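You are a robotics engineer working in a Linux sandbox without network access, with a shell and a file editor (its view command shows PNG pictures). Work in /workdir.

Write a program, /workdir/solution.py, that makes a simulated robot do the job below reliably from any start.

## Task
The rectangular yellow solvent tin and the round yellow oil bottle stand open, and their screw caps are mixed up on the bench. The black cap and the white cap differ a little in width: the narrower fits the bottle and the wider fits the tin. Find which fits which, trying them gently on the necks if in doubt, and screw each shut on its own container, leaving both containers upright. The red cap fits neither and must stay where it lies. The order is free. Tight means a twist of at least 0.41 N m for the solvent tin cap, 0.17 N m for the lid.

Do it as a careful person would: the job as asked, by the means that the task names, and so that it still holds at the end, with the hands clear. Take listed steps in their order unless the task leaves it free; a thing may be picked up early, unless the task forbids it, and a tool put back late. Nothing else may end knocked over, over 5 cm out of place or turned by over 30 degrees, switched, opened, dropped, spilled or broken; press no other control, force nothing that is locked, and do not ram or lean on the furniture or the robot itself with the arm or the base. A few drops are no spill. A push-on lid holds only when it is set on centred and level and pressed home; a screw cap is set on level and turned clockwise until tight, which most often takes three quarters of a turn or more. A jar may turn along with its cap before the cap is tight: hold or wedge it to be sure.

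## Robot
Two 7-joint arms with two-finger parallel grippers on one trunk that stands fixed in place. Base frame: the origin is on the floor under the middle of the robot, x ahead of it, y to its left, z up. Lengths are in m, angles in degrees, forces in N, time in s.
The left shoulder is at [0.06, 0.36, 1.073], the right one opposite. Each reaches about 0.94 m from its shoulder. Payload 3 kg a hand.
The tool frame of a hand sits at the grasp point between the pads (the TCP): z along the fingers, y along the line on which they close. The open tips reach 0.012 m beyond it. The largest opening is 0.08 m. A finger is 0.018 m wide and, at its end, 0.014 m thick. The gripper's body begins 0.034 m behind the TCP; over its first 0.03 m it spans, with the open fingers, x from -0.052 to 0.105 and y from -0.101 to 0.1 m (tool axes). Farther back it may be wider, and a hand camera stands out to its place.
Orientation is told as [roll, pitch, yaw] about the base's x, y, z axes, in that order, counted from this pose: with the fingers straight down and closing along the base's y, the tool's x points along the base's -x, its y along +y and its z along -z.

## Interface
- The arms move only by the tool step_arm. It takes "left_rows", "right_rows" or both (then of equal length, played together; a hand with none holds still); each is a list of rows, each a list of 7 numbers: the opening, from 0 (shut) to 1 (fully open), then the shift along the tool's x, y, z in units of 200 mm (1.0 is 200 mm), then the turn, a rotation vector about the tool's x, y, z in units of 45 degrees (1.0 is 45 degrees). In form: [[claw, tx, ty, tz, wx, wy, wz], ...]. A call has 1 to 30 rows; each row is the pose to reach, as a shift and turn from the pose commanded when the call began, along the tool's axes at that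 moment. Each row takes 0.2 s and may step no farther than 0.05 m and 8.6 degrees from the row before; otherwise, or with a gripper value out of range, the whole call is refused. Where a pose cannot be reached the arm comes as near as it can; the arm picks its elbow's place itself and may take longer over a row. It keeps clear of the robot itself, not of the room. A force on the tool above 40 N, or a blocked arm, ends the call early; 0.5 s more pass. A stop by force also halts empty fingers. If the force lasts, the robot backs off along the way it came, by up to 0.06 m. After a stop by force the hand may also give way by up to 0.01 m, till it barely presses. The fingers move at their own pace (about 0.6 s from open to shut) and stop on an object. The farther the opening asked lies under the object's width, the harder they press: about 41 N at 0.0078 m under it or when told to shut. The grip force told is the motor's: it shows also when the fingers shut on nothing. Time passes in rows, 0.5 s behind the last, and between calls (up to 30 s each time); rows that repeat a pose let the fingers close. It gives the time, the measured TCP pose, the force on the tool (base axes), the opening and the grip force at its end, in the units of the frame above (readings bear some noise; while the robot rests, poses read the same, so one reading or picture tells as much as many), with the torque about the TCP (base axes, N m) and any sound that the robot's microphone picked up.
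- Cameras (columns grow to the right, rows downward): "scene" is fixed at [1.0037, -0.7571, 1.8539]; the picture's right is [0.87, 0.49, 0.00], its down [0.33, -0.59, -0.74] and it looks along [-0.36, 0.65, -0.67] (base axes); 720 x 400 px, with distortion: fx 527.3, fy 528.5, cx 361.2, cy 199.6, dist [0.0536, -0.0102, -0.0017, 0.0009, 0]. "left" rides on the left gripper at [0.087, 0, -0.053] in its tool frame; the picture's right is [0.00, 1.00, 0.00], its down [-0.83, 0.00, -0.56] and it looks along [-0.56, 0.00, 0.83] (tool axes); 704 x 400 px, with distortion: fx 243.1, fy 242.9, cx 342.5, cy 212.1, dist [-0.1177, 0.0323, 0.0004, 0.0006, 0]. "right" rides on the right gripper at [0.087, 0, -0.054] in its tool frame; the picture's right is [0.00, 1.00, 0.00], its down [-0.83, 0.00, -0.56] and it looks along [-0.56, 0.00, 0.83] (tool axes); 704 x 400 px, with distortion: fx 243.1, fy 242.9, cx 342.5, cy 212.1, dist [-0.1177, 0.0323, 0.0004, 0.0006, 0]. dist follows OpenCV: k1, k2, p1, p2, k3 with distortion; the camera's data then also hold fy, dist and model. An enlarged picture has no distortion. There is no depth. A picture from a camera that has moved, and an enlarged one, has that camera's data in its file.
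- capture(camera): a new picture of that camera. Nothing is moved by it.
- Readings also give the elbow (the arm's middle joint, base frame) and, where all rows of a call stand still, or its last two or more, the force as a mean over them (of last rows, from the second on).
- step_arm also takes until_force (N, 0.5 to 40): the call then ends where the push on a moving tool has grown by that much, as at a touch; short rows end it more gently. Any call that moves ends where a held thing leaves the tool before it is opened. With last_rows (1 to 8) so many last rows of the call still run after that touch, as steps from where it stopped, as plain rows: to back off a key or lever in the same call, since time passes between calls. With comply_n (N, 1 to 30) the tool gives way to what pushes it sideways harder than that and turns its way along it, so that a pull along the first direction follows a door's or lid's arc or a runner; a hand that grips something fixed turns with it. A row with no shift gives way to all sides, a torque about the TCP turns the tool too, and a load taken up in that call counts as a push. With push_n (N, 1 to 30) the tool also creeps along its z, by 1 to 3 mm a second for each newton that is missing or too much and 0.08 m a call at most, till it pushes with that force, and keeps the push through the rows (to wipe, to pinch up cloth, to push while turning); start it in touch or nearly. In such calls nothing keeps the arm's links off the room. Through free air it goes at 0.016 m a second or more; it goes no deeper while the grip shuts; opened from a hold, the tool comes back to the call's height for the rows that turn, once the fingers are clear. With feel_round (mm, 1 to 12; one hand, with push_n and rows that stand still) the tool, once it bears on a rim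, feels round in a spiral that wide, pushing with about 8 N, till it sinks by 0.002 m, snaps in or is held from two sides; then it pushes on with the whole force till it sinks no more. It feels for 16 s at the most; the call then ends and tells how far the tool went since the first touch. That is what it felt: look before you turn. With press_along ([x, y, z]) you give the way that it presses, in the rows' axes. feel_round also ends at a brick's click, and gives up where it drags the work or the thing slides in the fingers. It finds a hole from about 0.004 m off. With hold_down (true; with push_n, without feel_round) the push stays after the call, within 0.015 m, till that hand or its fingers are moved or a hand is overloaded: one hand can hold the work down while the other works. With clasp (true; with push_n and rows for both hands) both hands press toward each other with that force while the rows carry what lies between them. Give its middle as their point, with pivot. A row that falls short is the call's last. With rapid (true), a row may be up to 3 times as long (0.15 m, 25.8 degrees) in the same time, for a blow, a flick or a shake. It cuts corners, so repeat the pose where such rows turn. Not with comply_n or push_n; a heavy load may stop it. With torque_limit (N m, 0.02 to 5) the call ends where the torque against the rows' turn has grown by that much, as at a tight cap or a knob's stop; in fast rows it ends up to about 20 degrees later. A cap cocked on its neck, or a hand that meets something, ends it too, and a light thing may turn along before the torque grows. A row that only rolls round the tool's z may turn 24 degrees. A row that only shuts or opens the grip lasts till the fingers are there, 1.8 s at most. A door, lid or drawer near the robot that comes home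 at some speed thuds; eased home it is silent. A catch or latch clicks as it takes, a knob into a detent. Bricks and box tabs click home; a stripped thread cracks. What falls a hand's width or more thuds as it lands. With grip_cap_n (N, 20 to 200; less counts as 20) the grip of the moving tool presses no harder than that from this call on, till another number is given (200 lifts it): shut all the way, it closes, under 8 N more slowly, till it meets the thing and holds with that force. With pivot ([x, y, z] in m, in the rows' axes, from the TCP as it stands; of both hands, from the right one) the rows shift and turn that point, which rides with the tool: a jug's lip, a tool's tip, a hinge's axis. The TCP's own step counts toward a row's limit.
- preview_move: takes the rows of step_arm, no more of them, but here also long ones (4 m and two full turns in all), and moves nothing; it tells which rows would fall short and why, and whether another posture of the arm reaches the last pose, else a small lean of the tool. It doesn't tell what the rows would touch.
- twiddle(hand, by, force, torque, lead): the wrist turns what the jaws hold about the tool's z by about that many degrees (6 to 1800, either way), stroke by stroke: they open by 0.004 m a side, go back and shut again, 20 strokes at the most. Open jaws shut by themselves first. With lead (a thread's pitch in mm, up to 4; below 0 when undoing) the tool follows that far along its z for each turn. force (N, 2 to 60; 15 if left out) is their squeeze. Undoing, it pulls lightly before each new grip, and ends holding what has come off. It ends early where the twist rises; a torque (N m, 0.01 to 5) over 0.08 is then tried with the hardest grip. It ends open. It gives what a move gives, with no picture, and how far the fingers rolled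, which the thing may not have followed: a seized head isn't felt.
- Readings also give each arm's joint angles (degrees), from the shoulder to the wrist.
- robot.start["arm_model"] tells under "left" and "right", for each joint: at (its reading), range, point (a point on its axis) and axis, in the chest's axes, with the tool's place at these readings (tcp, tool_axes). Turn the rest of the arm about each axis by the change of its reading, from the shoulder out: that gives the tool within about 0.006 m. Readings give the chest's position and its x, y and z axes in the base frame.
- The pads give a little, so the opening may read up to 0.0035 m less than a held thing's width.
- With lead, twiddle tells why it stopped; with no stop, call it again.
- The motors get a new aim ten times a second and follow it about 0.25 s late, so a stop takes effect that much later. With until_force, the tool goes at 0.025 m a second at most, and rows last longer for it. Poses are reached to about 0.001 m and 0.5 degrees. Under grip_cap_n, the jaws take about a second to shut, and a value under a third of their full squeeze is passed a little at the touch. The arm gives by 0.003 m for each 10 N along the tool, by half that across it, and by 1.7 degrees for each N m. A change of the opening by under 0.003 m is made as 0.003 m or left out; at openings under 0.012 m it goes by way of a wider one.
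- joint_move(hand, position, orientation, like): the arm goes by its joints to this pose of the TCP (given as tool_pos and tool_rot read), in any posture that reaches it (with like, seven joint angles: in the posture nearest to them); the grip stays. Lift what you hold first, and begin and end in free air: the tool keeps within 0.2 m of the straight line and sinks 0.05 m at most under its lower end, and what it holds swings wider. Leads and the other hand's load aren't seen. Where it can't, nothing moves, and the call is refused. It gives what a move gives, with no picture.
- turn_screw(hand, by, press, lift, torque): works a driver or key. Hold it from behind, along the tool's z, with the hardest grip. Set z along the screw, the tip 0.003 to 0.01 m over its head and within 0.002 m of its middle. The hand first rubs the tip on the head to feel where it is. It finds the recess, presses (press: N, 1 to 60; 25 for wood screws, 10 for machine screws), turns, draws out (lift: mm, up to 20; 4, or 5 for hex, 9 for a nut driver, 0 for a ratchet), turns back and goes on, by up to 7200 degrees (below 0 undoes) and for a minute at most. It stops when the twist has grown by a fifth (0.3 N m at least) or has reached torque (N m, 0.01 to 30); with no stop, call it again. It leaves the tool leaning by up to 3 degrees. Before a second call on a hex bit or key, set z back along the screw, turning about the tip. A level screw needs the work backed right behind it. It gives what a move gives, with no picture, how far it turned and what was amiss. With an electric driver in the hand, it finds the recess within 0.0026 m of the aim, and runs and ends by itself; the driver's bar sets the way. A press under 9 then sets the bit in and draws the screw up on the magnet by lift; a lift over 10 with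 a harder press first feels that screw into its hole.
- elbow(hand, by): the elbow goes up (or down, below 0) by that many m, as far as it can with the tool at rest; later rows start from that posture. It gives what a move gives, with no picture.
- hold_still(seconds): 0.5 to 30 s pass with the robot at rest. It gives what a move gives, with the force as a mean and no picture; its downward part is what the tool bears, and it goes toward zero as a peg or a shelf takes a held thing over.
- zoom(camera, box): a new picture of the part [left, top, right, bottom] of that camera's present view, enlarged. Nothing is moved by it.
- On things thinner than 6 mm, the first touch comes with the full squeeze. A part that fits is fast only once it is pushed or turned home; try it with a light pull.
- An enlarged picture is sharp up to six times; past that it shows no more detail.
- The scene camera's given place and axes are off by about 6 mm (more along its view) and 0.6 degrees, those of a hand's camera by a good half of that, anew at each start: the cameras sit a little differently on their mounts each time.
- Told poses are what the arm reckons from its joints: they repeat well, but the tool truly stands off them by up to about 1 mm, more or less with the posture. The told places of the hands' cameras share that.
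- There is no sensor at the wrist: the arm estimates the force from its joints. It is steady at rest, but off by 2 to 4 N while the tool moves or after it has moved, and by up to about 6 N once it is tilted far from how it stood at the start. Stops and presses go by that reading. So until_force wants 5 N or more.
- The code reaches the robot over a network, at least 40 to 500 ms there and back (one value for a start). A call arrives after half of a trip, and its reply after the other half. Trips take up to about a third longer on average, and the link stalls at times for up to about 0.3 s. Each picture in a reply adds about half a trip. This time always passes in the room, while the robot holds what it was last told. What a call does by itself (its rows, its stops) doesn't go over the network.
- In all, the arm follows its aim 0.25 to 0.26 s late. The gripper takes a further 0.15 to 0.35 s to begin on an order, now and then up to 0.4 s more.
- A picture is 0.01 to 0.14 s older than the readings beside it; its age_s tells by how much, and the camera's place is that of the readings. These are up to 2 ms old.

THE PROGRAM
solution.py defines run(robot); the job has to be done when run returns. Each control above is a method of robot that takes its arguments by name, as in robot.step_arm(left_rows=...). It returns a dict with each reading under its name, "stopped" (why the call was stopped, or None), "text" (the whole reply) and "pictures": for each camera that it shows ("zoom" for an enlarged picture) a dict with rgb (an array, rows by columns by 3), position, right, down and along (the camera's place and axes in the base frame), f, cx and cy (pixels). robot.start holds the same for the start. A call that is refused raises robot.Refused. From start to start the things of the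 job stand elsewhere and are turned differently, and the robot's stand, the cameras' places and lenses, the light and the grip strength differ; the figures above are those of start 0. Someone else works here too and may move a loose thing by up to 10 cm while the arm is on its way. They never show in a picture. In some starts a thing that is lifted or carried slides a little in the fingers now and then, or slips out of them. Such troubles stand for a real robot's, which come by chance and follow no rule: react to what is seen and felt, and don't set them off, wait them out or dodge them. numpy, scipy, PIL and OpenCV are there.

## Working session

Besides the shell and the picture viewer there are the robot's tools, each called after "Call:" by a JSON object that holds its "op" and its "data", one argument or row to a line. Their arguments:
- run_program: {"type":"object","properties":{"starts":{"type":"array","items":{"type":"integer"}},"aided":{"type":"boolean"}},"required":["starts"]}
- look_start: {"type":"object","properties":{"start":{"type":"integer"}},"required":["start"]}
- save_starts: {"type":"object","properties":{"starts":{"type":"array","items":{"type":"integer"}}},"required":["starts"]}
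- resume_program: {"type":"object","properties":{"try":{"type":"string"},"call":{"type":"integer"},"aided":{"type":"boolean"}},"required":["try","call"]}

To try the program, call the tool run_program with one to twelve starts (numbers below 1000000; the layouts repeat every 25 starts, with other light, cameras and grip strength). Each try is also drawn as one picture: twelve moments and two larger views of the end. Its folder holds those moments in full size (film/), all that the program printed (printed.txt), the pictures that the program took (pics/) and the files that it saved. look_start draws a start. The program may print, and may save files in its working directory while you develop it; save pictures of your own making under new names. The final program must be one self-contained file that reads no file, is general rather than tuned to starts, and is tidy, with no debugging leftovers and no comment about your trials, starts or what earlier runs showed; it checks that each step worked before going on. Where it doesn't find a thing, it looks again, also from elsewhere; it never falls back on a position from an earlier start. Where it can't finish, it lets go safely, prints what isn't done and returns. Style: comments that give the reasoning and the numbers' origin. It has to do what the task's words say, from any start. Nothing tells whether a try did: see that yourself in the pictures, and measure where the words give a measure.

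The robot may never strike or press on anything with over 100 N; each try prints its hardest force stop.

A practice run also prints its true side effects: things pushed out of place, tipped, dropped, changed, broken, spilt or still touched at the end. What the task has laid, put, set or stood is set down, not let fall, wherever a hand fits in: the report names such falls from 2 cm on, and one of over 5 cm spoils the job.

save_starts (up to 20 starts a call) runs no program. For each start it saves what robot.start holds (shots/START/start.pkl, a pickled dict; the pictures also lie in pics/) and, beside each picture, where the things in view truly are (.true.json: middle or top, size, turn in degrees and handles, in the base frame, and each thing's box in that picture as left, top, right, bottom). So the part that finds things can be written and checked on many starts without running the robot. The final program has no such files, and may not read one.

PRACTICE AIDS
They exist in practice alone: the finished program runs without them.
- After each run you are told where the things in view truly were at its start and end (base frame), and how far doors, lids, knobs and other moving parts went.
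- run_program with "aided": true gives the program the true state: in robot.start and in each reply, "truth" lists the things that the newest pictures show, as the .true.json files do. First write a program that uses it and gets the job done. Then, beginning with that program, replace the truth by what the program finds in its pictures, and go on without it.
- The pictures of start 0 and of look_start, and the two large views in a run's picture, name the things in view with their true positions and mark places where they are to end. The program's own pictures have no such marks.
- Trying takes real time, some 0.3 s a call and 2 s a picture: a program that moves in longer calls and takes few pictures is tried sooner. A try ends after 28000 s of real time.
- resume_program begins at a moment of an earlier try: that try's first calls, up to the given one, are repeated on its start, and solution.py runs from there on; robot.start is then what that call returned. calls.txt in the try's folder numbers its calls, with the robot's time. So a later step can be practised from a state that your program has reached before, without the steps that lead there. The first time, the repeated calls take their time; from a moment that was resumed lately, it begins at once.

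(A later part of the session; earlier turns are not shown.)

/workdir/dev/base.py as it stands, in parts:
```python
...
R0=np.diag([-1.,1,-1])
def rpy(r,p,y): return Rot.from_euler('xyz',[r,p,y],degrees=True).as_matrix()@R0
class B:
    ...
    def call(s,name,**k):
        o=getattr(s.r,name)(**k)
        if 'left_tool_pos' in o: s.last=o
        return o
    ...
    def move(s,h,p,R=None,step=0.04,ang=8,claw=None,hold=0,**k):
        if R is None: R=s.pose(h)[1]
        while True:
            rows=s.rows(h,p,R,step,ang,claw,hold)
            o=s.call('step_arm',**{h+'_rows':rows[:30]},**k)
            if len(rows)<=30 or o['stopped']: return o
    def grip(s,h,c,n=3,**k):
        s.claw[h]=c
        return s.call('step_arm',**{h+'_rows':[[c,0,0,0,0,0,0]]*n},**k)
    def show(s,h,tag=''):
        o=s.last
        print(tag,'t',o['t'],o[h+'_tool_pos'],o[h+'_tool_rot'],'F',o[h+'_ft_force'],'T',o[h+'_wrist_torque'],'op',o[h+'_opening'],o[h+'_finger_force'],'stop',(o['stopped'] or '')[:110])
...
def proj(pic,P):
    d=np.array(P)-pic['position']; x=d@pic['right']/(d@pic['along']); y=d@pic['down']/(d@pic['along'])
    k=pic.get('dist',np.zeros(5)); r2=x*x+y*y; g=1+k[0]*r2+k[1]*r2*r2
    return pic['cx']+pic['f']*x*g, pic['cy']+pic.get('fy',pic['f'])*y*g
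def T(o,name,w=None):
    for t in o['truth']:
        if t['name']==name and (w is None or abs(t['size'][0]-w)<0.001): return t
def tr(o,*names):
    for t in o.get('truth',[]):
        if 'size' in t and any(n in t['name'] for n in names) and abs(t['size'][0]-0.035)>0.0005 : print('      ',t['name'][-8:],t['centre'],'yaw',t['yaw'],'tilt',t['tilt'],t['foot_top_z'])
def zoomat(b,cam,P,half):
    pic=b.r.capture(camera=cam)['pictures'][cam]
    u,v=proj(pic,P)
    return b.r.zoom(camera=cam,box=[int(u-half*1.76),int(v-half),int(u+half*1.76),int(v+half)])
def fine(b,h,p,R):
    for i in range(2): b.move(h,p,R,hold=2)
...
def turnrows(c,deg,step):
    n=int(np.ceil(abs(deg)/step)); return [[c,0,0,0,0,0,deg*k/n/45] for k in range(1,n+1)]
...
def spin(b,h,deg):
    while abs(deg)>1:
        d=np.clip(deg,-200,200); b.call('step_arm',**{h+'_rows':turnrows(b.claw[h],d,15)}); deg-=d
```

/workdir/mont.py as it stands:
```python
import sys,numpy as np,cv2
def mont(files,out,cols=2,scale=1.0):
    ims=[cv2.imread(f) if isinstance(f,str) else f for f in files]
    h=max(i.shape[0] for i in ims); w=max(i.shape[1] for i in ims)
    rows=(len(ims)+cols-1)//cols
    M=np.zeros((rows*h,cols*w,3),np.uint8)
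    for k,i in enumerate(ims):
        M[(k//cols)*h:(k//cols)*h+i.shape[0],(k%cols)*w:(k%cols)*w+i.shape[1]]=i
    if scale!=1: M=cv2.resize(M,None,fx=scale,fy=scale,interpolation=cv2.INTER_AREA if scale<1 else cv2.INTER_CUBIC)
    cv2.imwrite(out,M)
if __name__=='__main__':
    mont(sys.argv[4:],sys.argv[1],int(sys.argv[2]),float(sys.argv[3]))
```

```bash
cd /workdir; d=$(ls -d runs/* | tail -1); cat $d/printed.txt | cut -c1-150 | sed 's/ op .*stop//'
```

```text
gripped t 14.5 [0.6512, 0.1406, 1.0006] [-3.9, -2.7, -1.0] F [-2.0, -1.5, 1.3] T [0.34, -0.19, 0.04] 
over t 29.5 [0.757, -0.2858, 1.0286] [0.1, 0.0, -155.7] F [-1.1, -1.4, 0.7] T [0.28, -0.19, 0.09] 
down t 33.0 [0.7562, -0.2858, 1.0209] [0.1, 0.1, -155.7] F [-1.1, -2.4, 1.1] T [0.39, -0.2, 0.15]ped in row 13 (right hand): the
push t 35.1 [0.756, -0.2856, 1.0209] [0.2, 0.3, -155.7] F [-1.4, -2.7, 12.4] T [0.44, -0.17, 0.16] 
       l bottle [0.756, -0.286, 0.934] yaw -72.0 tilt 0 [0.86, 1.008]
run t 39.4 [0.756, -0.2863, 1.0208] [-0.5, -0.2, 54.2] F [-2.0, -3.4, 10.3] T [0.37, -0.1, 0.04] 
       l bottle [0.76, -0.276, 0.934] yaw -103.0 tilt 0 [0.86, 1.008]
push t 49.5 [0.7572, -0.2824, 1.0088] [0.0, 1.5, -155.3] F [-4.3, 3.0, 26.7] T [0.39, -0.34, 0.11] 
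turn t 51.0 [0.7582, -0.2824, 1.0087] [0.0, 1.7, -165.2] F [-1.3, 1.6, 29.9] T [0.44, -0.47, 0.23] 
turn t 52.4 [0.7588, -0.2832, 1.0088] [0.2, 1.8, -175.1] F [1.6, 2.1, 29.8] T [0.06, -0.15, 0.27] 
turn t 53.9 [0.7597, -0.284, 1.0084] [0.3, 1.6, 174.7] F [2.3, 0.7, 29.0] T [0.07, -0.34, 0.13] 
turn t 55.3 [0.7588, -0.2856, 1.0088] [0.0, 1.7, 164.7] F [2.6, -0.7, 29.5] T [-0.21, -0.3, 0.11] 
       l bottle [0.768, -0.287, 0.935] yaw -147.0 tilt 2 [0.859, 1.01]
turn t 57.3 [0.7589, -0.2867, 1.0088] [-0.1, 1.4, 154.6] F [2.9, -3.0, 28.8] T [-0.08, -0.16, 0.15] 
turn t 58.8 [0.7585, -0.2872, 1.0088] [-0.1, 1.6, 144.6] F [1.1, -3.6, 30.1] T [-0.32, -0.11, 0.21] 
turn t 60.2 [0.7587, -0.2876, 1.0089] [0.0, 1.3, 134.7] F [-1.0, -4.6, 28.5] T [-0.32, 0.05, 0.09] 
turn t 61.7 [0.7582, -0.288, 1.0089] [0.0, 1.1, 124.6] F [0.8, -4.3, 27.3] T [-0.44, 0.23, 0.13] 
       l bottle [0.764, -0.296, 0.934] yaw 173.0 tilt 1 [0.859, 1.01]
turn t 63.7 [0.7579, -0.2879, 1.0088] [-0.2, 1.0, 114.5] F [-1.8, -6.8, 30.4] T [-0.19, 0.26, 0.09] 
turn t 65.2 [0.757, -0.2876, 1.0091] [-0.3, 1.0, 104.5] F [-4.5, -5.9, 30.6] T [-0.09, 0.37, 0.16] 
turn t 66.6 [0.7571, -0.2878, 1.0091] [-0.1, 0.5, 94.6] F [-4.7, -3.5, 31.0] T [0.01, 0.49, 0.2] 
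turn t 68.1 [0.7567, -0.2873, 1.009] [-0.1, 0.2, 84.8] F [-4.4, -4.9, 28.7] T [0.17, 0.34, 0.11] 
       l bottle [0.756, -0.296, 0.934] yaw 133.0 tilt 1 [0.86, 1.009]
turn t 70.0 [0.7566, -0.2861, 1.0089] [0.0, 0.1, 74.7] F [-4.3, -2.9, 31.2] T [0.07, 0.73, 0.16] 
turn t 71.5 [0.7568, -0.2856, 1.0088] [0.0, -0.3, 64.8] F [-5.1, -3.1, 29.9] T [0.14, 0.37, 0.21] 
turn t 73.4 [0.7577, -0.2853, 1.0089] [-0.3, -0.4, 54.8] F [-0.8, -2.3, 4.4] T [0.2, -0.11, 0.19]ped in row 3 (right hand): t
gripped t 89.6 [0.65, -0.271, 0.8748] [-0.1, -0.4, -0.2] F [-1.0, -2.3, 0.3] T [0.37, -0.22, 0.08] 
over t 102.7 [0.6563, 0.0347, 1.0626] [0.1, 0.1, -127.7] F [0.0, -0.6, 1.8] T [0.21, 0.05, 0.15] 
down t 105.6 [0.6567, 0.0349, 1.0577] [0.1, 0.0, -127.7] F [-0.2, -0.8, 2.2] T [0.31, -0.12, 0.12]ped in row 10 (right hand):
push t 107.7 [0.6566, 0.0351, 1.0576] [0.3, 0.1, -127.7] F [0.2, -1.4, 11.8] T [0.12, -0.16, 0.15] 
       vent tin [0.684, 0.03, 0.951] yaw -4.0 tilt 0 [0.86, 1.043]
        tin cap [0.657, 0.034, 1.05] yaw 143.0 tilt 0 [1.043, 1.057]
run t 112.0 [0.6569, 0.0352, 1.0607] [0.0, -0.5, 82.3] F [-2.1, -2.0, 12.5] T [0.28, -0.02, 0.04] 
       vent tin [0.677, 0.033, 0.954] yaw -18.0 tilt 7 [0.86, 1.049]
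        tin cap [0.657, 0.035, 1.053] yaw -7.0 tilt 2 [1.045, 1.06]
push t 122.0 [0.6564, 0.0361, 1.0511] [0.7, 0.9, -128.0] F [-5.9, -3.7, 30.1] T [0.34, -0.3, 0.14] 
turn t 123.4 [0.6585, 0.036, 1.051] [0.6, 1.1, -137.8] F [-0.5, -4.2, 29.6] T [0.12, -0.47, 0.14] 
turn t 124.8 [0.6591, 0.0355, 1.0486] [0.1, 1.2, -147.6] F [2.2, -0.7, 26.6] T [0.32, -0.2, 0.17] 
turn t 126.3 [0.6593, 0.0353, 1.0478] [-0.1, 1.2, -157.7] F [1.2, -1.4, 29.4] T [0.43, -0.12, 0.01] 
turn t 127.7 [0.6594, 0.0348, 1.0464] [-0.2, 1.3, -167.6] F [2.0, -2.7, 28.4] T [0.2, -0.27, 0.16] 
       vent tin [0.675, 0.022, 0.951] yaw -19.0 tilt 0 [0.86, 1.043]
        tin cap [0.665, 0.035, 1.045] yaw -42.0 tilt 23 [1.03, 1.061]
turn t 129.7 [0.6601, 0.0336, 1.0463] [-0.1, 1.2, -177.6] F [2.5, -3.7, 27.6] T [0.22, -0.22, 0.15] 
turn t 131.1 [0.6603, 0.0328, 1.0465] [-0.2, 1.3, 172.3] F [1.5, -6.2, 29.8] T [0.08, -0.38, 0.19] 
turn t 132.5 [0.6601, 0.0326, 1.0466] [-0.6, 1.1, 162.4] F [2.0, -7.7, 30.3] T [0.23, -0.24, 0.11] 
turn t 134.1 [0.6593, 0.0334, 1.0461] [-0.5, 1.0, 152.3] F [1.9, -4.6, 29.9] T [0.0, -0.3, 0.09] 
       vent tin [0.665, 0.022, 0.951] yaw -31.0 tilt 0 [0.86, 1.043]
        tin cap [0.664, 0.03, 1.045] yaw -82.0 tilt 23 [1.03, 1.061]
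turn t 136.0 [0.6596, 0.034, 1.0461] [-0.4, 1.1, 142.6] F [4.0, -3.2, 28.3] T [-0.09, 0.01, 0.14] 
turn t 137.5 [0.6591, 0.0331, 1.0459] [-0.5, 0.9, 132.6] F [-1.5, -6.7, 29.9] T [-0.12, -0.2, 0.23] 
turn t 139.0 [0.6593, 0.0348, 1.046] [-0.7, 0.6, 122.4] F [2.2, -4.4, 31.6] T [0.08, 0.15, 0.11] 
turn t 140.4 [0.6587, 0.0327, 1.0461] [-0.5, 0.4, 112.6] F [-0.7, -7.2, 30.4] T [-0.2, 0.31, 0.31] 
       vent tin [0.658, 0.027, 0.951] yaw -46.0 tilt 0 [0.86, 1.043]
        tin cap [0.661, 0.027, 1.045] yaw -121.0 tilt 22 [1.03, 1.06]
turn t 142.3 [0.659, 0.033, 1.046] [-0.3, 0.2, 102.4] F [-1.2, -6.1, 30.6] T [-0.13, 0.14, 0.45] 
turn t 143.8 [0.6595, 0.0336, 1.046] [-0.3, 0.1, 92.5] F [0.6, -6.1, 28.7] T [0.13, 0.21, 0.26] 
```

```bash
cd /workdir; cat > dev/kin.py <<'E'
import numpy as np
from scipy.spatial.transform import Rotation as Rot
class Arm:
    def __init__(s,model,chest):
        s.at=np.radians(model['at']); s.lo,s.hi=np.radians(model['range']).T
        s.point=np.array(model['point'])+chest; s.axis=np.array(model['axis']); s.axis/=np.linalg.norm(s.axis,axis=1)[:,None]
        s.tcp=np.array(model['tcp'])+chest; s.tool=Rot.from_matrix(np.array(model['tool_axes']).T).as_matrix()
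        s.K=np.cross(np.eye(3)[None],s.axis[:,None,:])
        s.K2=s.K@s.K
    def fk(s,q):
        n=len(q); R=np.tile(np.eye(3),(n,1,1)); t=np.zeros((n,3)); P=np.empty((n,7,3)); A=np.empty((n,7,3))
        d=q-s.at
        for j in range(7):
            P[:,j]=R@s.point[j]+t; A[:,j]=R@s.axis[j]
            R=R@(np.eye(3)+np.sin(d[:,j,None,None])*s.K[j]+(1-np.cos(d[:,j,None,None]))*s.K2[j])
            t=P[:,j]-R@s.point[j]
        return R@s.tcp+t,R@s.tool,P,A
    def ik(s,p,R,q,rest=None,iters=40,margin=0.05,gain=0.1):
        q=q.copy()
        for i in range(iters+1):
            tp,tR,P,A=s.fk(q)
            e=np.c_[p-tp,0.3*Rot.from_matrix(R@tR.transpose(0,2,1)).as_rotvec()]
            if i==iters: break
            J=np.concatenate([np.cross(A,tp[:,None]-P),0.3*A],2).transpose(0,2,1)
            Jp=J.transpose(0,2,1)@np.linalg.inv(J@J.transpose(0,2,1)+1e-4*np.eye(6))
            dq=(Jp@e[...,None])[...,0]
            if rest is not None and i<iters-5:
                g=gain*(rest-q); dq+=g-(Jp@(J@g[...,None]))[...,0]
            dq*=np.minimum(1,0.4/(np.abs(dq).max(1,keepdims=True)+1e-9))
            q=np.clip(q+dq,s.lo+margin,s.hi-margin)
        return q,np.linalg.norm(e,axis=1)
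    def spheres(s,q):
        tp,tR,P,A=s.fk(q); S,U,E,W=P[:,0],P[:,2],P[:,3],P[:,5]; z=tR[:,:,2]
        f=A[:,4]*np.sign((A[:,4]*(W-E)).sum(1))[:,None]; a4,a6=A[:,3],A[:,5]
        L=[(S+(U-S)*k,0.065) for k in (0.4,0.6,0.8)]+[(E+k*a4,0.06) for k in(-0.055,0,0.055)]
        L+=[(W-k*f,0.06) for k in (0.32,0.27,0.22)]+[(W-0.16*f+0.06*a6,0.05),(W-0.1*f+0.085*a6,0.042),(W-0.05*f+0.09*a6,0.045),(W+0.08*a6,0.056),(W+0.03*a6,0.058),(W-0.005*a6,0.058)]
        L+=[(tp-k*z,0.05) for k in (0.24,0.2,0.165,0.135)]
        return np.stack([l[0] for l in L],1),np.array([l[1] for l in L])
def hold_R(az,tilt,up=False):
    a,t=np.radians(az),np.radians(tilt)
    z=np.array([np.cos(a)*np.cos(t),np.sin(a)*np.cos(t),-np.sin(t)]); y=np.array([-np.sin(a),np.cos(a),0])*(-1 if up else 1)
    return np.c_[np.cross(y,z),y,z]
E
cat > /tmp/k.py <<'E'
import sys; sys.path.insert(0,'dev')
from kin import *; from base import *; from mont import mont
ims=[]
for n in (0,8,2,9):
    s=pickle.load(open(f'shots/{n}/start.pkl','rb')); pic=s['pictures']['scene']; im=pic['rgb'][...,::-1].copy()
    for h in('left','right'):
        a=Arm(s['arm_model'][h],np.array(s['chest position'])); C,r=a.spheres(a.at[None])
        for c,rr in zip(C[0],r):
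            u,v=proj(pic,c); d=(c-pic['position'])@pic['along']
            cv2.circle(im,(int(u),int(v)),int(rr*pic['f']/d),(0,255,0),1)
    ims.append(im)
mont(ims,'v/a.png',2)
s=pickle.load(open(f'shots/0/start.pkl','rb')); rng=np.random.default_rng(0)
np.set_printoptions(suppress=True,linewidth=150,precision=3)
for h,sg in(('left',-1),('right',1)):
  a=Arm(s['arm_model'][h],np.array(s['chest position']))
  for up,tilt,zh in((False,20,0.955),(True,5,0.93)):
    for az in (30,60,90):
        N=300; q0=rng.uniform(a.lo,a.hi,(N,7)); R=hold_R(sg*az,tilt,up)
        rest=np.tile(np.radians([0,20,0,90,0,100,0]),(N,1)).astype(float); rest[:,4]=q0[:,4]; rest[:,6]=q0[:,6]
        q,e=a.ik(np.array([0.7,0,zh]),R[None],q0,rest,80)
        C,r=a.spheres(q); low=(C[:,:,2]-r).min(1); m=np.minimum(q-a.lo,a.hi-q).min(1)
        ok=(e<1e-3)&(low>0.88)&(np.abs(q[:,0])<1.6)
        i=np.argsort(-(m+ok*10))[[0,10]]
        for k in i: print(h,up,az,ok.sum(),np.degrees(q[k]).round(),low[k].round(3))
E
PYTHONPATH=. python3 /tmp/k.py
```

```text
Traceback (most recent call last):
  File "/tmp/k.py", line 2, in <module>
    from kin import *; from base import *; from mont import mont
                       ^^^^^^^^^^^^^^^^^^
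  File "/workdir/dev/base.py", line 1, in <module>
    import numpy as np, cv2, pickle
ModuleNotFoundError: No module named 'cv2'
```

View /workdir/v/a.png

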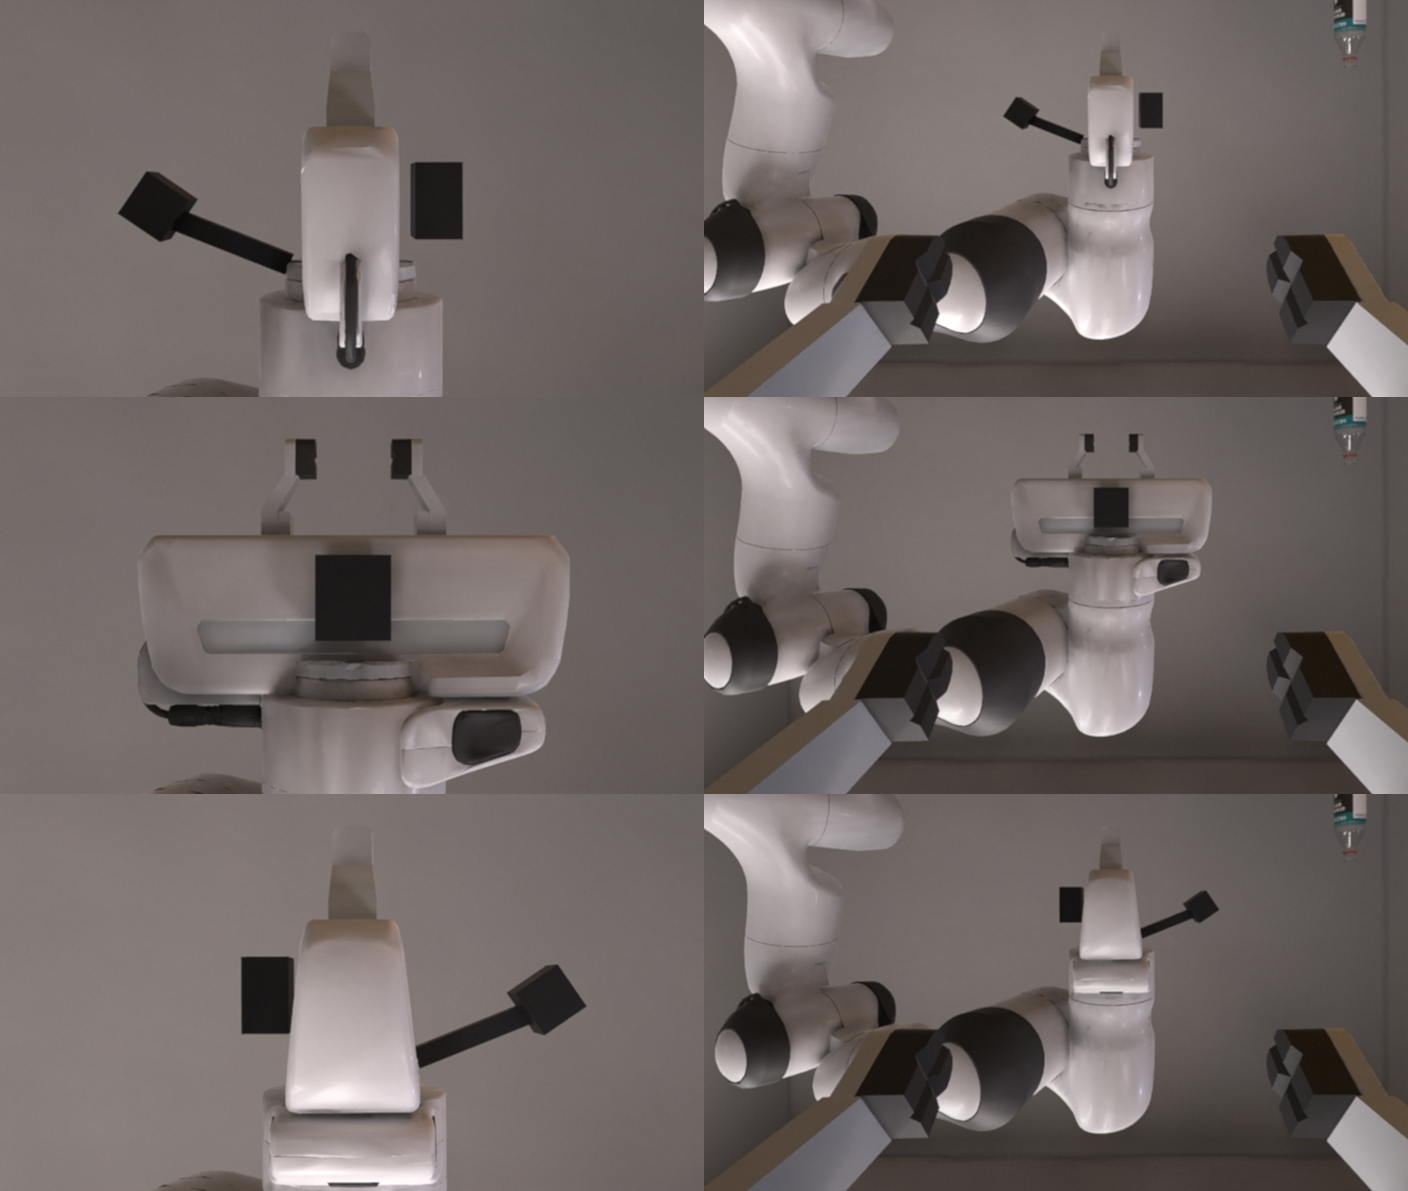

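```bash
cd /workdir; cp mont.py dev/; python3 /tmp/k.py
```

```text
left False 30 25 [-85. -75. 105. 108. 160.  37. -94.] 0.9
left False 30 25 [-82. -86. 100. 109. 160.  40. -82.] 0.884
left False 60 76 [   4.   33.   25.  104.  116.   29. -146.] 0.951
left False 60 76 [  20.   30.    7.  105.  119.   36. -141.] 0.951
left False 90 51 [  16.   38.    2.   94.   85.   63. -128.] 0.951
left False 90 51 [  13.   38.    6.   94.   83.   61. -128.] 0.951
left True 30 0 [-100.  -84.  113.  116.    9.  -30. -113.] 0.856
left True 30 0 [   1.   56.   33.  117.   -6.  -30. -206.] 0.786
left True 60 49 [-19.  50.  49. 104. 120.  35.   9.] 0.892
left True 60 49 [ -7.  41.  34. 105. 125.  44.  16.] 0.892
left True 90 74 [16. 45. -0. 93. 98. 76. 42.] 0.892
left True 90 74 [17. 45. -3. 93. 99. 77. 42.] 0.892
right False 30 36 [ -38.   82.   79.  108. -160.   37.   86.] 0.888
right False 30 36 [ -36.   75.   75.  107. -160.   35.   94.] 0.9
right False 60 72 [   3.   33.   27.  104.  115.   29. -146.] 0.951
right False 60 72 [  13.   31.   14.  104.  118.   33. -143.] 0.951
right False 90 54 [  18.   38.    0.   94.   86.   63. -128.] 0.951
right False 90 54 [  21.   38.   -4.   94.   88.   65. -128.] 0.951
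right True 30 0 [  26.   48.    4.  117.   -2.  -30. -182.] 0.811
right True 30 0 [  77.   77.  -62.  116.    8.  -30. -121.] 0.783
right True 60 47 [-19.  49.  49. 104. 120.  35.   9.] 0.892
right True 60 47 [ -1.  39.  26. 106. 127.  47.  18.] 0.892
right True 90 50 [15. 45.  0. 93. 98. 76. 42.] 0.892
right True 90 50 [ 20.  45.  -6.  93. 101.  79.  43.] 0.892
```

View /workdir/v/a.png

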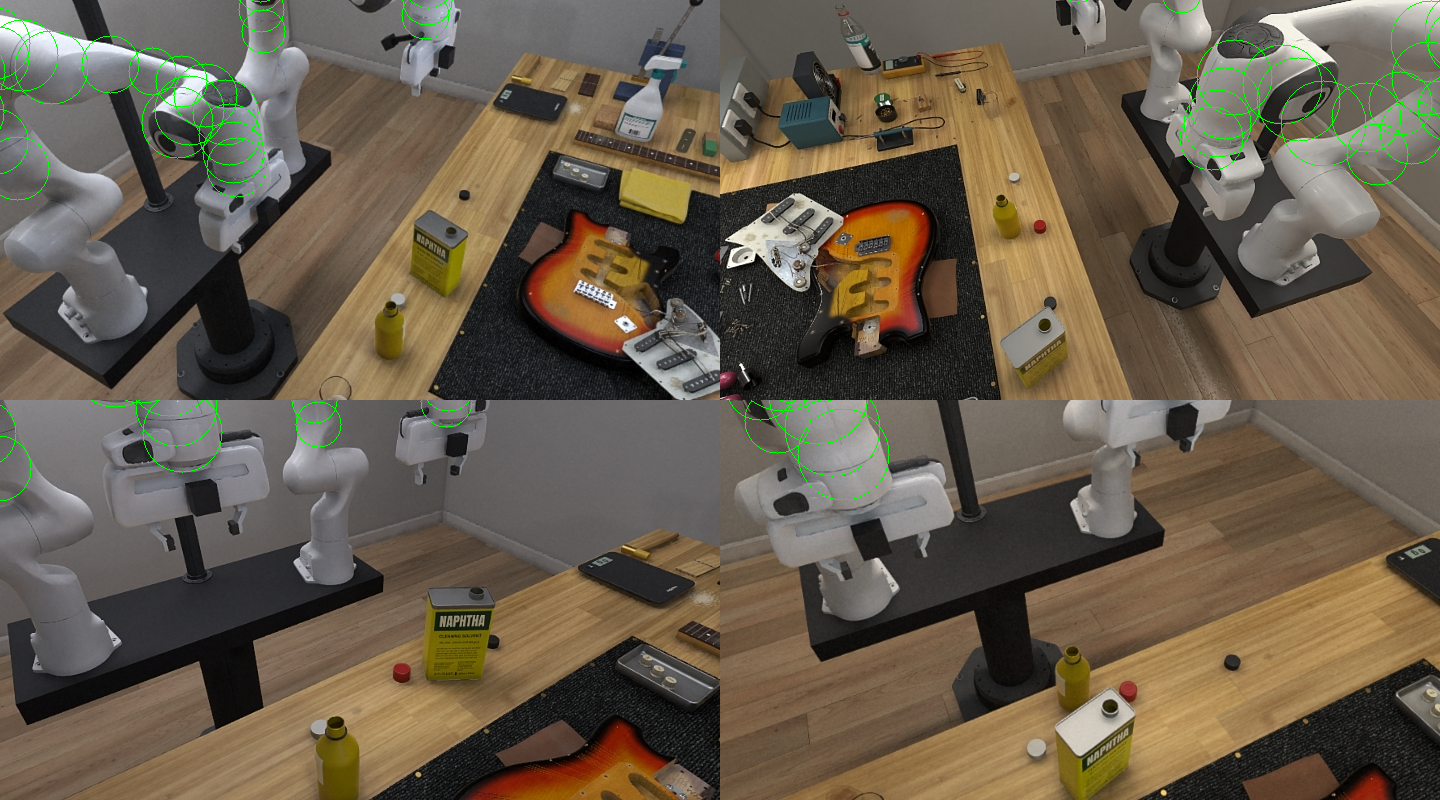

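```bash
cd /workdir; cat > dev/e5.py <<'E'
def hold_R(az,tilt,up=False):
    a,t=np.radians(az),np.radians(tilt)
    z=np.array([np.cos(a)*np.cos(t),np.sin(a)*np.cos(t),-np.sin(t)]); y=np.array([-np.sin(a),np.cos(a),0])*(-1 if up else 1)
    return np.c_[np.cross(y,z),y,z]
def eul(R): return [float(x) for x in Rot.from_matrix(R@R0.T).as_euler('xyz',degrees=True)]
def dirv(a): return np.array([np.cos(np.radians(a)),np.sin(np.radians(a)),0])
def run(robot):
    b=B(robot)
    tin=T(robot.start,'yellow solvent tin'); bot=T(robot.start,'lemon oil bottle')
    if abs(bot['centre'][1]+0.048)<0.01:
        h,g='left','right'; az=75; n=np.array(bot['centre']); top=1.008; nm=('bottle','lid'); c=[0.75,0.29]; G=n-0.004*dirv(az); G[2]=0.953; py=90
    else:
        h,g='right','left'; az=-75; top=1.043; nm=('tin',); c=T(robot.start,'solvent tin cap')['centre']; py=0
        b.move('right',[0.5,-0.36,1.2]); t=np.array(tin['centre'])
        R=rpy(0,0,tin['yaw']); b.move(g,[t[0],t[1],1.12],R); fine(b,g,[t[0],t[1],1.013],R); b.show(g,'top'); b.grip(g,0,4); b.show(g,'grip')
        b.move(g,[t[0],t[1],1.017],R,step=0.002); b.show(g,'lift'); tr(robot.capture(camera=g),'tin')
        t[0]+=0.02; t[1]-=0.03
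        R=rpy(0,0,105); b.move(g,[t[0],t[1],1.017],R,ang=4); b.show(g,'turned'); b.move(g,[t[0],t[1],1.013],R,step=0.002); b.grip(g,1,4); b.move(g,[t[0],t[1],1.15],R)
        b.move(g,[0.55,0.2,1.2],rpy(0,0,0))
        o=robot.capture(camera=g); tr(o,'tin'); tin=T(o,'yellow solvent tin'); az=tin['yaw']-180
        G=np.array(tin['centre'])-0.036*dirv(az); G[2]=0.975
    R=hold_R(az,20)
    o=b.call('joint_move',hand=g,position=[float(G[0]),float(G[1]),1.12],orientation=eul(R),like=[17,35,4,98,98,48,-135]); b.show(g,'jm'); print(o[g+'_joint angles'])
    b.move(g,G+[0,0,0.06],R); o=b.move(g,G,R,step=0.01); fine(b,g,G,R); b.show(g,'down'); print(o[g+'_joint angles'])
    b.grip(g,0,4); b.show(g,'hold')
    R=rpy(0,0,py); b.move(h,[c[0],c[1],1.12],R,claw=0.7); b.move(h,[c[0],c[1],0.92],R); fine(b,h,[c[0],c[1],0.875],R)
    b.grip(h,0,4); b.show(h,'gripped'); b.move(h,[c[0],c[1],1.12],R); b.move(h,[c[0],c[1],1.12],rpy(0,0,0))
    y0=az-180+30 if az>0 else az+180+30
    R=rpy(0,0,y0); b.move(h,[n[0],n[1],1.12] if g=='right' else [t[0],t[1],1.12],R)
    o=robot.capture(camera=h); tr(o,*nm)
    if g=='right': n=T(o,'lemon oil bottle')['centre']
    else: tin=T(o,'yellow solvent tin'); n=np.array(tin['centre'])-0.0275*dirv(tin['yaw'])
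    fine(b,h,[n[0],n[1],top+0.02],R); b.show(h,'over'); print(b.last[h+'_joint angles'])
    zoomat(b,'scene',[n[0],n[1],top],70)
    zoomat(b,h,[n[0],n[1],top],60)
    o=b.move(h,[n[0],n[1],top],R,step=0.001,until_force=6); b.show(h,'down')
    o=b.call('step_arm',**{h+'_rows':[[0,0,0,0,0,0,0]]*5},push_n=10,feel_round=3); b.show(h,'feel'); print(o['text'].split('\n')[-2:])
    tr(zoomat(b,h,[n[0],n[1],top],60),*nm)
    tot=0
    for s in range(7):
        st=20 if s<3 else 6
        for i in range(60//st):
            o=b.call('step_arm',**{h+'_rows':turnrows(0,st,4)},push_n=6); tot+=st
            print(tot,'z',o[h+'_tool_pos'][2],'yaw',o[h+'_tool_rot'][2],'Fz',o[h+'_ft_force'][2],'Tz',o[h+'_wrist_torque'][2],'hold',o[g+'_wrist_torque'][2],o[g+'_tool_rot'],[l for l in o['text'].split('\n') if 'sound' in l or 'heard' in l],o['stopped'] or '')
            if i%5==4 or i==2 and st==20: tr(robot.capture(camera=h),*nm)
        b.grip(h,0.5,4); spin(b,h,-60); b.grip(h,0,4)
    zoomat(b,h,[n[0],n[1],top],60)
E
cat dev/base.py dev/e5.py > solution.py
```

```text
(no output)
```

Call:
{"op": "run_program", "data": {
  "starts": [7,12],
  "aided": true
}}

```text
start 7: the program crashed; ended at 157 s after 108 calls; force stops 0; side effects: lemon oil is still touched; lemon oil/cap is still touched; picture: runs/008_start7/film.png
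truly, at the start (base frame, m): yellow solvent tin middle [0.768, 0.428, 0.951], turned -16.0 degrees; lemon oil bottle middle [0.718, -0.048, 0.934], turned 115.0 degrees; solvent tin cap middle [0.75, -0.13, 0.867], turned -90.0 degrees; lid middle [0.72, 0.07, 0.871], turned -90.0 degrees
truly, at the end (base frame, m): yellow solvent tin middle [0.768, 0.428, 0.951], turned -16.0 degrees; lemon oil bottle middle [0.718, -0.048, 0.934], turned 118.0 degrees; lid middle [0.716, -0.049, 1.004], turned -162.0 degrees; solvent tin cap middle [0.75, -0.13, 0.867], turned -90.0 degrees; lid middle [0.72, 0.07, 0.871], turned -90.0 degrees; brown canvas cloth middle [0.998, 0.223, 0.866], its own corners [[0.966, 0.305, 0.866], [0.95, 0.155, 0.866], [1.028, 0.143, 0.866], [1.042, 0.291, 0.866]], 100% lying open
truly, parts that move: top tool chest drawer slides from 0 (shut) to 375 (open) mm: 0 at the start, 0 to 0 on the way, 0 at the end
4 [-1.6, -70.0, 75.5] [] 
       l bottle [0.717, -0.049, 0.934] yaw 116.0 tilt 1 [0.86, 1.009]
       lid [0.716, -0.05, 1.004] yaw -165.0 tilt 1 [0.995, 1.012]
336 z 0.9991 yaw -110.6 Fz 5.9 Tz 0.73 hold -0.8 [-2.0, -70.1, 75.9] [] 
342 z 0.9992 yaw -116.0 Fz 5.9 Tz 0.9 hold -1.03 [-2.3, -69.8, 75.8] [] 
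348 z 0.9994 yaw -121.9 Fz 5.4 Tz 0.78 hold -0.93 [-2.6, -70.0, 76.1] [] 
354 z 0.9995 yaw -128.4 Fz 4.7 Tz 0.52 hold -0.8 [-3.4, -70.0, 77.4] [] 
360 z 0.9997 yaw -134.0 Fz 6.2 Tz 0.64 hold -0.84 [-3.9, -70.0, 77.7] [] 
       l bottle [0.716, -0.049, 0.935] yaw 116.0 tilt 2 [0.86, 1.01]
       lid [0.713, -0.05, 1.004] yaw -165.0 tilt 2 [0.996, 1.013]
366 z 0.9976 yaw -80.5 Fz 7.5 Tz 0.66 hold -0.96 [-0.6, -69.8, 74.3] [] 
372 z 0.9989 yaw -86.3 Fz 7.5 Tz 0.56 hold -0.8 [-0.6, -69.9, 74.5] [] 
378 z 0.9988 yaw -92.0 Fz 6.5 Tz 0.91 hold -1.03 [-0.8, -70.0, 74.2] [] 
384 z 0.9992 yaw -98.2 Fz 7.0 Tz 0.86 hold -0.99 [-0.8, -70.0, 74.3] [] 
390 z 0.9993 yaw -104.4 Fz 7.5 Tz 0.73 hold -0.9 [-1.3, -70.1, 75.0] [] 
       l bottle [0.718, -0.049, 0.935] yaw 116.0 tilt 2 [0.859, 1.01]
       lid [0.716, -0.051, 1.004] yaw -165.0 tilt 2 [0.995, 1.013]
396 z 0.9995 yaw -110.3 Fz 5.5 Tz 0.74 hold -0.79 [-2.1, -70.0, 75.9] [] 
402 z 0.9995 yaw -116.0 Fz 7.1 Tz 0.89 hold -0.99 [-2.3, -69.7, 75.7] [] 
408 z 0.9995 yaw -122.1 Fz 7.0 Tz 0.67 hold -0.86 [-3.0, -69.9, 76.6] [] 
414 z 0.9996 yaw -128.2 Fz 6.6 Tz 0.3 hold -0.65 [-3.2, -70.0, 77.2] [] 
420 z 0.9999 yaw -134.1 Fz 5.8 Tz 0.71 hold -0.86 [-4.3, -69.9, 78.1] [] 
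       l bottle [0.716, -0.049, 0.935] yaw 116.0 tilt 3 [0.859, 1.01]
       lid [0.713, -0.05, 1.004] yaw -164.0 tilt 3 [0.996, 1.013]
Traceback (most recent call last):
  File "solution.py", line 111, in run
    zoomat(b,h,[n[0],n[1],top],60)
    ~~~~~~^^^^^^^^^^^^^^^^^^^^^^^^
  File "solution.py", line 50, in zoomat
    return b.r.zoom(camera=cam,box=[int(u-half*1.76),int(v-half),int(u+half*1.76),int(v+half)])
           ~~~~~~~~^^^^^^^^^^^^^^^^^^^^^^^^^^^^^^^^^^^^^^^^^^^^^^^^^^^^^^^^^^^^^^^^^^^^^^^^^^^^
Refused: 406 is not a number from 0 to 400

start 12: the program ran to its end; ended at 202 s after 121 calls; force stops 0; side effects: solvent tin is still touched; solvent tin/cap is still touched; picture: runs/008_start12/film.png
truly, at the start (base frame, m): yellow solvent tin middle [0.684, 0.033, 0.951], turned -4.0 degrees; lemon oil bottle middle [0.756, -0.286, 0.934], turned -72.0 degrees; lid middle [0.65, 0.149, 0.868], turned -90.0 degrees; solvent tin cap middle [0.65, -0.271, 0.867], turned -90.0 degrees; small glass jar middle [0.66, -0.4, 0.895], turned -90.0 degrees; lid middle [0.62, -0.071, 0.871], turned -90.0 degrees
truly, at the end (base frame, m): yellow solvent tin middle [0.704, 0.0, 0.952], turned 105.0 degrees; lemon oil bottle middle [0.756, -0.286, 0.934], turned -72.0 degrees; solvent tin cap middle [0.711, -0.027, 1.042], turned 134.0 degrees; lid middle [0.65, 0.149, 0.868], turned -90.0 degrees; lid middle [0.62, -0.071, 0.871], turned -90.0 degrees; brown canvas cloth middle [0.898, 0.223, 0.866], its own corners [[0.866, 0.305, 0.866], [0.85, 0.155, 0.866], [0.928, 0.143, 0.866], [0.942, 0.291, 0.866]], 100% lying open; guitar body middle [1.033, 0.141, 0.893], turned -90.0 degrees; small glass jar middle [0.661, -0.402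, 0.895], turned -90.0 degrees
truly, parts that move: top tool chest drawer slides from 0 (shut) to 375 (open) mm: 0 at the start, 0 to 0 on the way, 0 at the end; second tool chest drawer slides from 0 (shut) to 375 (open) mm: 0 at the start, 0 to 0 on the way, 0 at the end; third tool chest drawer slides from 0 (shut) to 375 (open) mm: 0 at the start, 0 to 0 on the way, 0 at the end; tilt disc screw turns from 0 (shut) to 360 (open) degrees: 0 at the start, 0 to 0 on the way, 0 at the end
z 1.0457 yaw 100.4 Fz 4.2 Tz 0.51 hold -0.85 [0.3, -69.8, -76.2] [] 
282 z 1.046 yaw 94.6 Fz 6.8 Tz 0.57 hold -1.09 [0.3, -69.8, -76.2] [] 
288 z 1.046 yaw 88.7 Fz 7.4 Tz 0.8 hold -1.08 [0.3, -69.8, -76.3] [] 
294 z 1.0461 yaw 82.9 Fz 4.9 Tz 0.7 hold -0.84 [0.2, -69.7, -75.8] [] 
300 z 1.0461 yaw 76.6 Fz 7.8 Tz 0.71 hold -0.65 [-0.1, -69.7, -75.4] [] 
       vent tin [0.705, 0.002, 0.951] yaw 104.0 tilt 0 [0.86, 1.043]
        tin cap [0.712, -0.024, 1.042] yaw 141.0 tilt 0 [1.034, 1.049]
306 z 1.0461 yaw 130.6 Fz 8.9 Tz 0.66 hold -1.15 [0.2, -69.7, -76.2] [] 
312 z 1.046 yaw 124.7 Fz 7.4 Tz 0.48 hold -0.92 [0.0, -69.9, -75.9] [] 
318 z 1.0461 yaw 118.2 Fz 5.9 Tz 0.35 hold -0.91 [0.3, -69.8, -76.1] [] 
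324 z 1.046 yaw 112.9 Fz 5.2 Tz 0.61 hold -1.14 [0.3, -69.9, -76.4] [] 
330 z 1.046 yaw 107.0 Fz 6.7 Tz 0.92 hold -1.11 [0.2, -69.9, -76.4] [] 
       vent tin [0.704, 0.001, 0.952] yaw 104.0 tilt 0 [0.86, 1.043]
        tin cap [0.711, -0.026, 1.041] yaw 136.0 tilt 0 [1.034, 1.049]
336 z 1.046 yaw 101.0 Fz 5.7 Tz 0.79 hold -1.23 [0.2, -69.7, -76.2] [] 
342 z 1.0458 yaw 94.5 Fz 8.5 Tz 0.69 hold -0.89 [0.3, -69.9, -76.1] [] 
348 z 1.0457 yaw 88.4 Fz 6.5 Tz 0.51 hold -0.74 [0.2, -69.8, -75.7] [] 
354 z 1.0457 yaw 82.6 Fz 5.4 Tz 0.79 hold -0.94 [0.2, -69.8, -75.8] [] 
360 z 1.0459 yaw 76.7 Fz 6.8 Tz 0.79 hold -0.87 [-0.3, -69.7, -75.2] [] 
       vent tin [0.705, 0.003, 0.952] yaw 104.0 tilt 0 [0.86, 1.043]
        tin cap [0.712, -0.024, 1.042] yaw 134.0 tilt 0 [1.034, 1.049]
366 z 1.046 yaw 130.9 Fz 6.6 Tz 0.81 hold -1.39 [0.3, -69.8, -76.6] [] 
372 z 1.0458 yaw 125.0 Fz 3.8 Tz 0.73 hold -1.33 [0.4, -69.8, -76.5] [] 
378 z 1.0458 yaw 118.6 Fz 7.2 Tz 0.59 hold -1.26 [0.4, -69.8, -76.5] [] 
384 z 1.0458 yaw 112.4 Fz 6.3 Tz 0.38 hold -0.88 [0.4, -69.8, -76.2] [] 
390 z 1.0459 yaw 106.8 Fz 5.2 Tz 0.76 hold -1.16 [0.6, -69.8, -76.6] [] 
       vent tin [0.704, 0.002, 0.952] yaw 104.0 tilt 0 [0.86, 1.043]
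        tin cap [0.711, -0.025, 1.041] yaw 134.0 tilt 0 [1.034, 1.049]
396 z 1.0461 yaw 101.1 Fz 4.8 Tz 0.85 hold -1.25 [0.5, -69.7, -76.5] [] 
402 z 1.0461 yaw 94.4 Fz 6.4 Tz 0.68 hold -1.07 [0.1, -69.8, -75.8] [] 
408 z 1.046 yaw 88.4 Fz 7.0 Tz 0.48 hold -0.96 [0.4, -69.7, -76.0] [] 
414 z 1.046 yaw 82.4 Fz 5.8 Tz 0.48 hold -0.78 [0.4, -69.8, -75.8] [] 
420 z 1.0461 yaw 76.7 Fz 5.1 Tz 0.75 hold -0.89 [0.1, -69.7, -75.7] [] 
       vent tin [0.705, 0.002, 0.951] yaw 104.0 tilt 0 [0.86, 1.043]
        tin cap [0.712, -0.024, 1.041] yaw 133.0 tilt 0 [1.034, 1.049]
```

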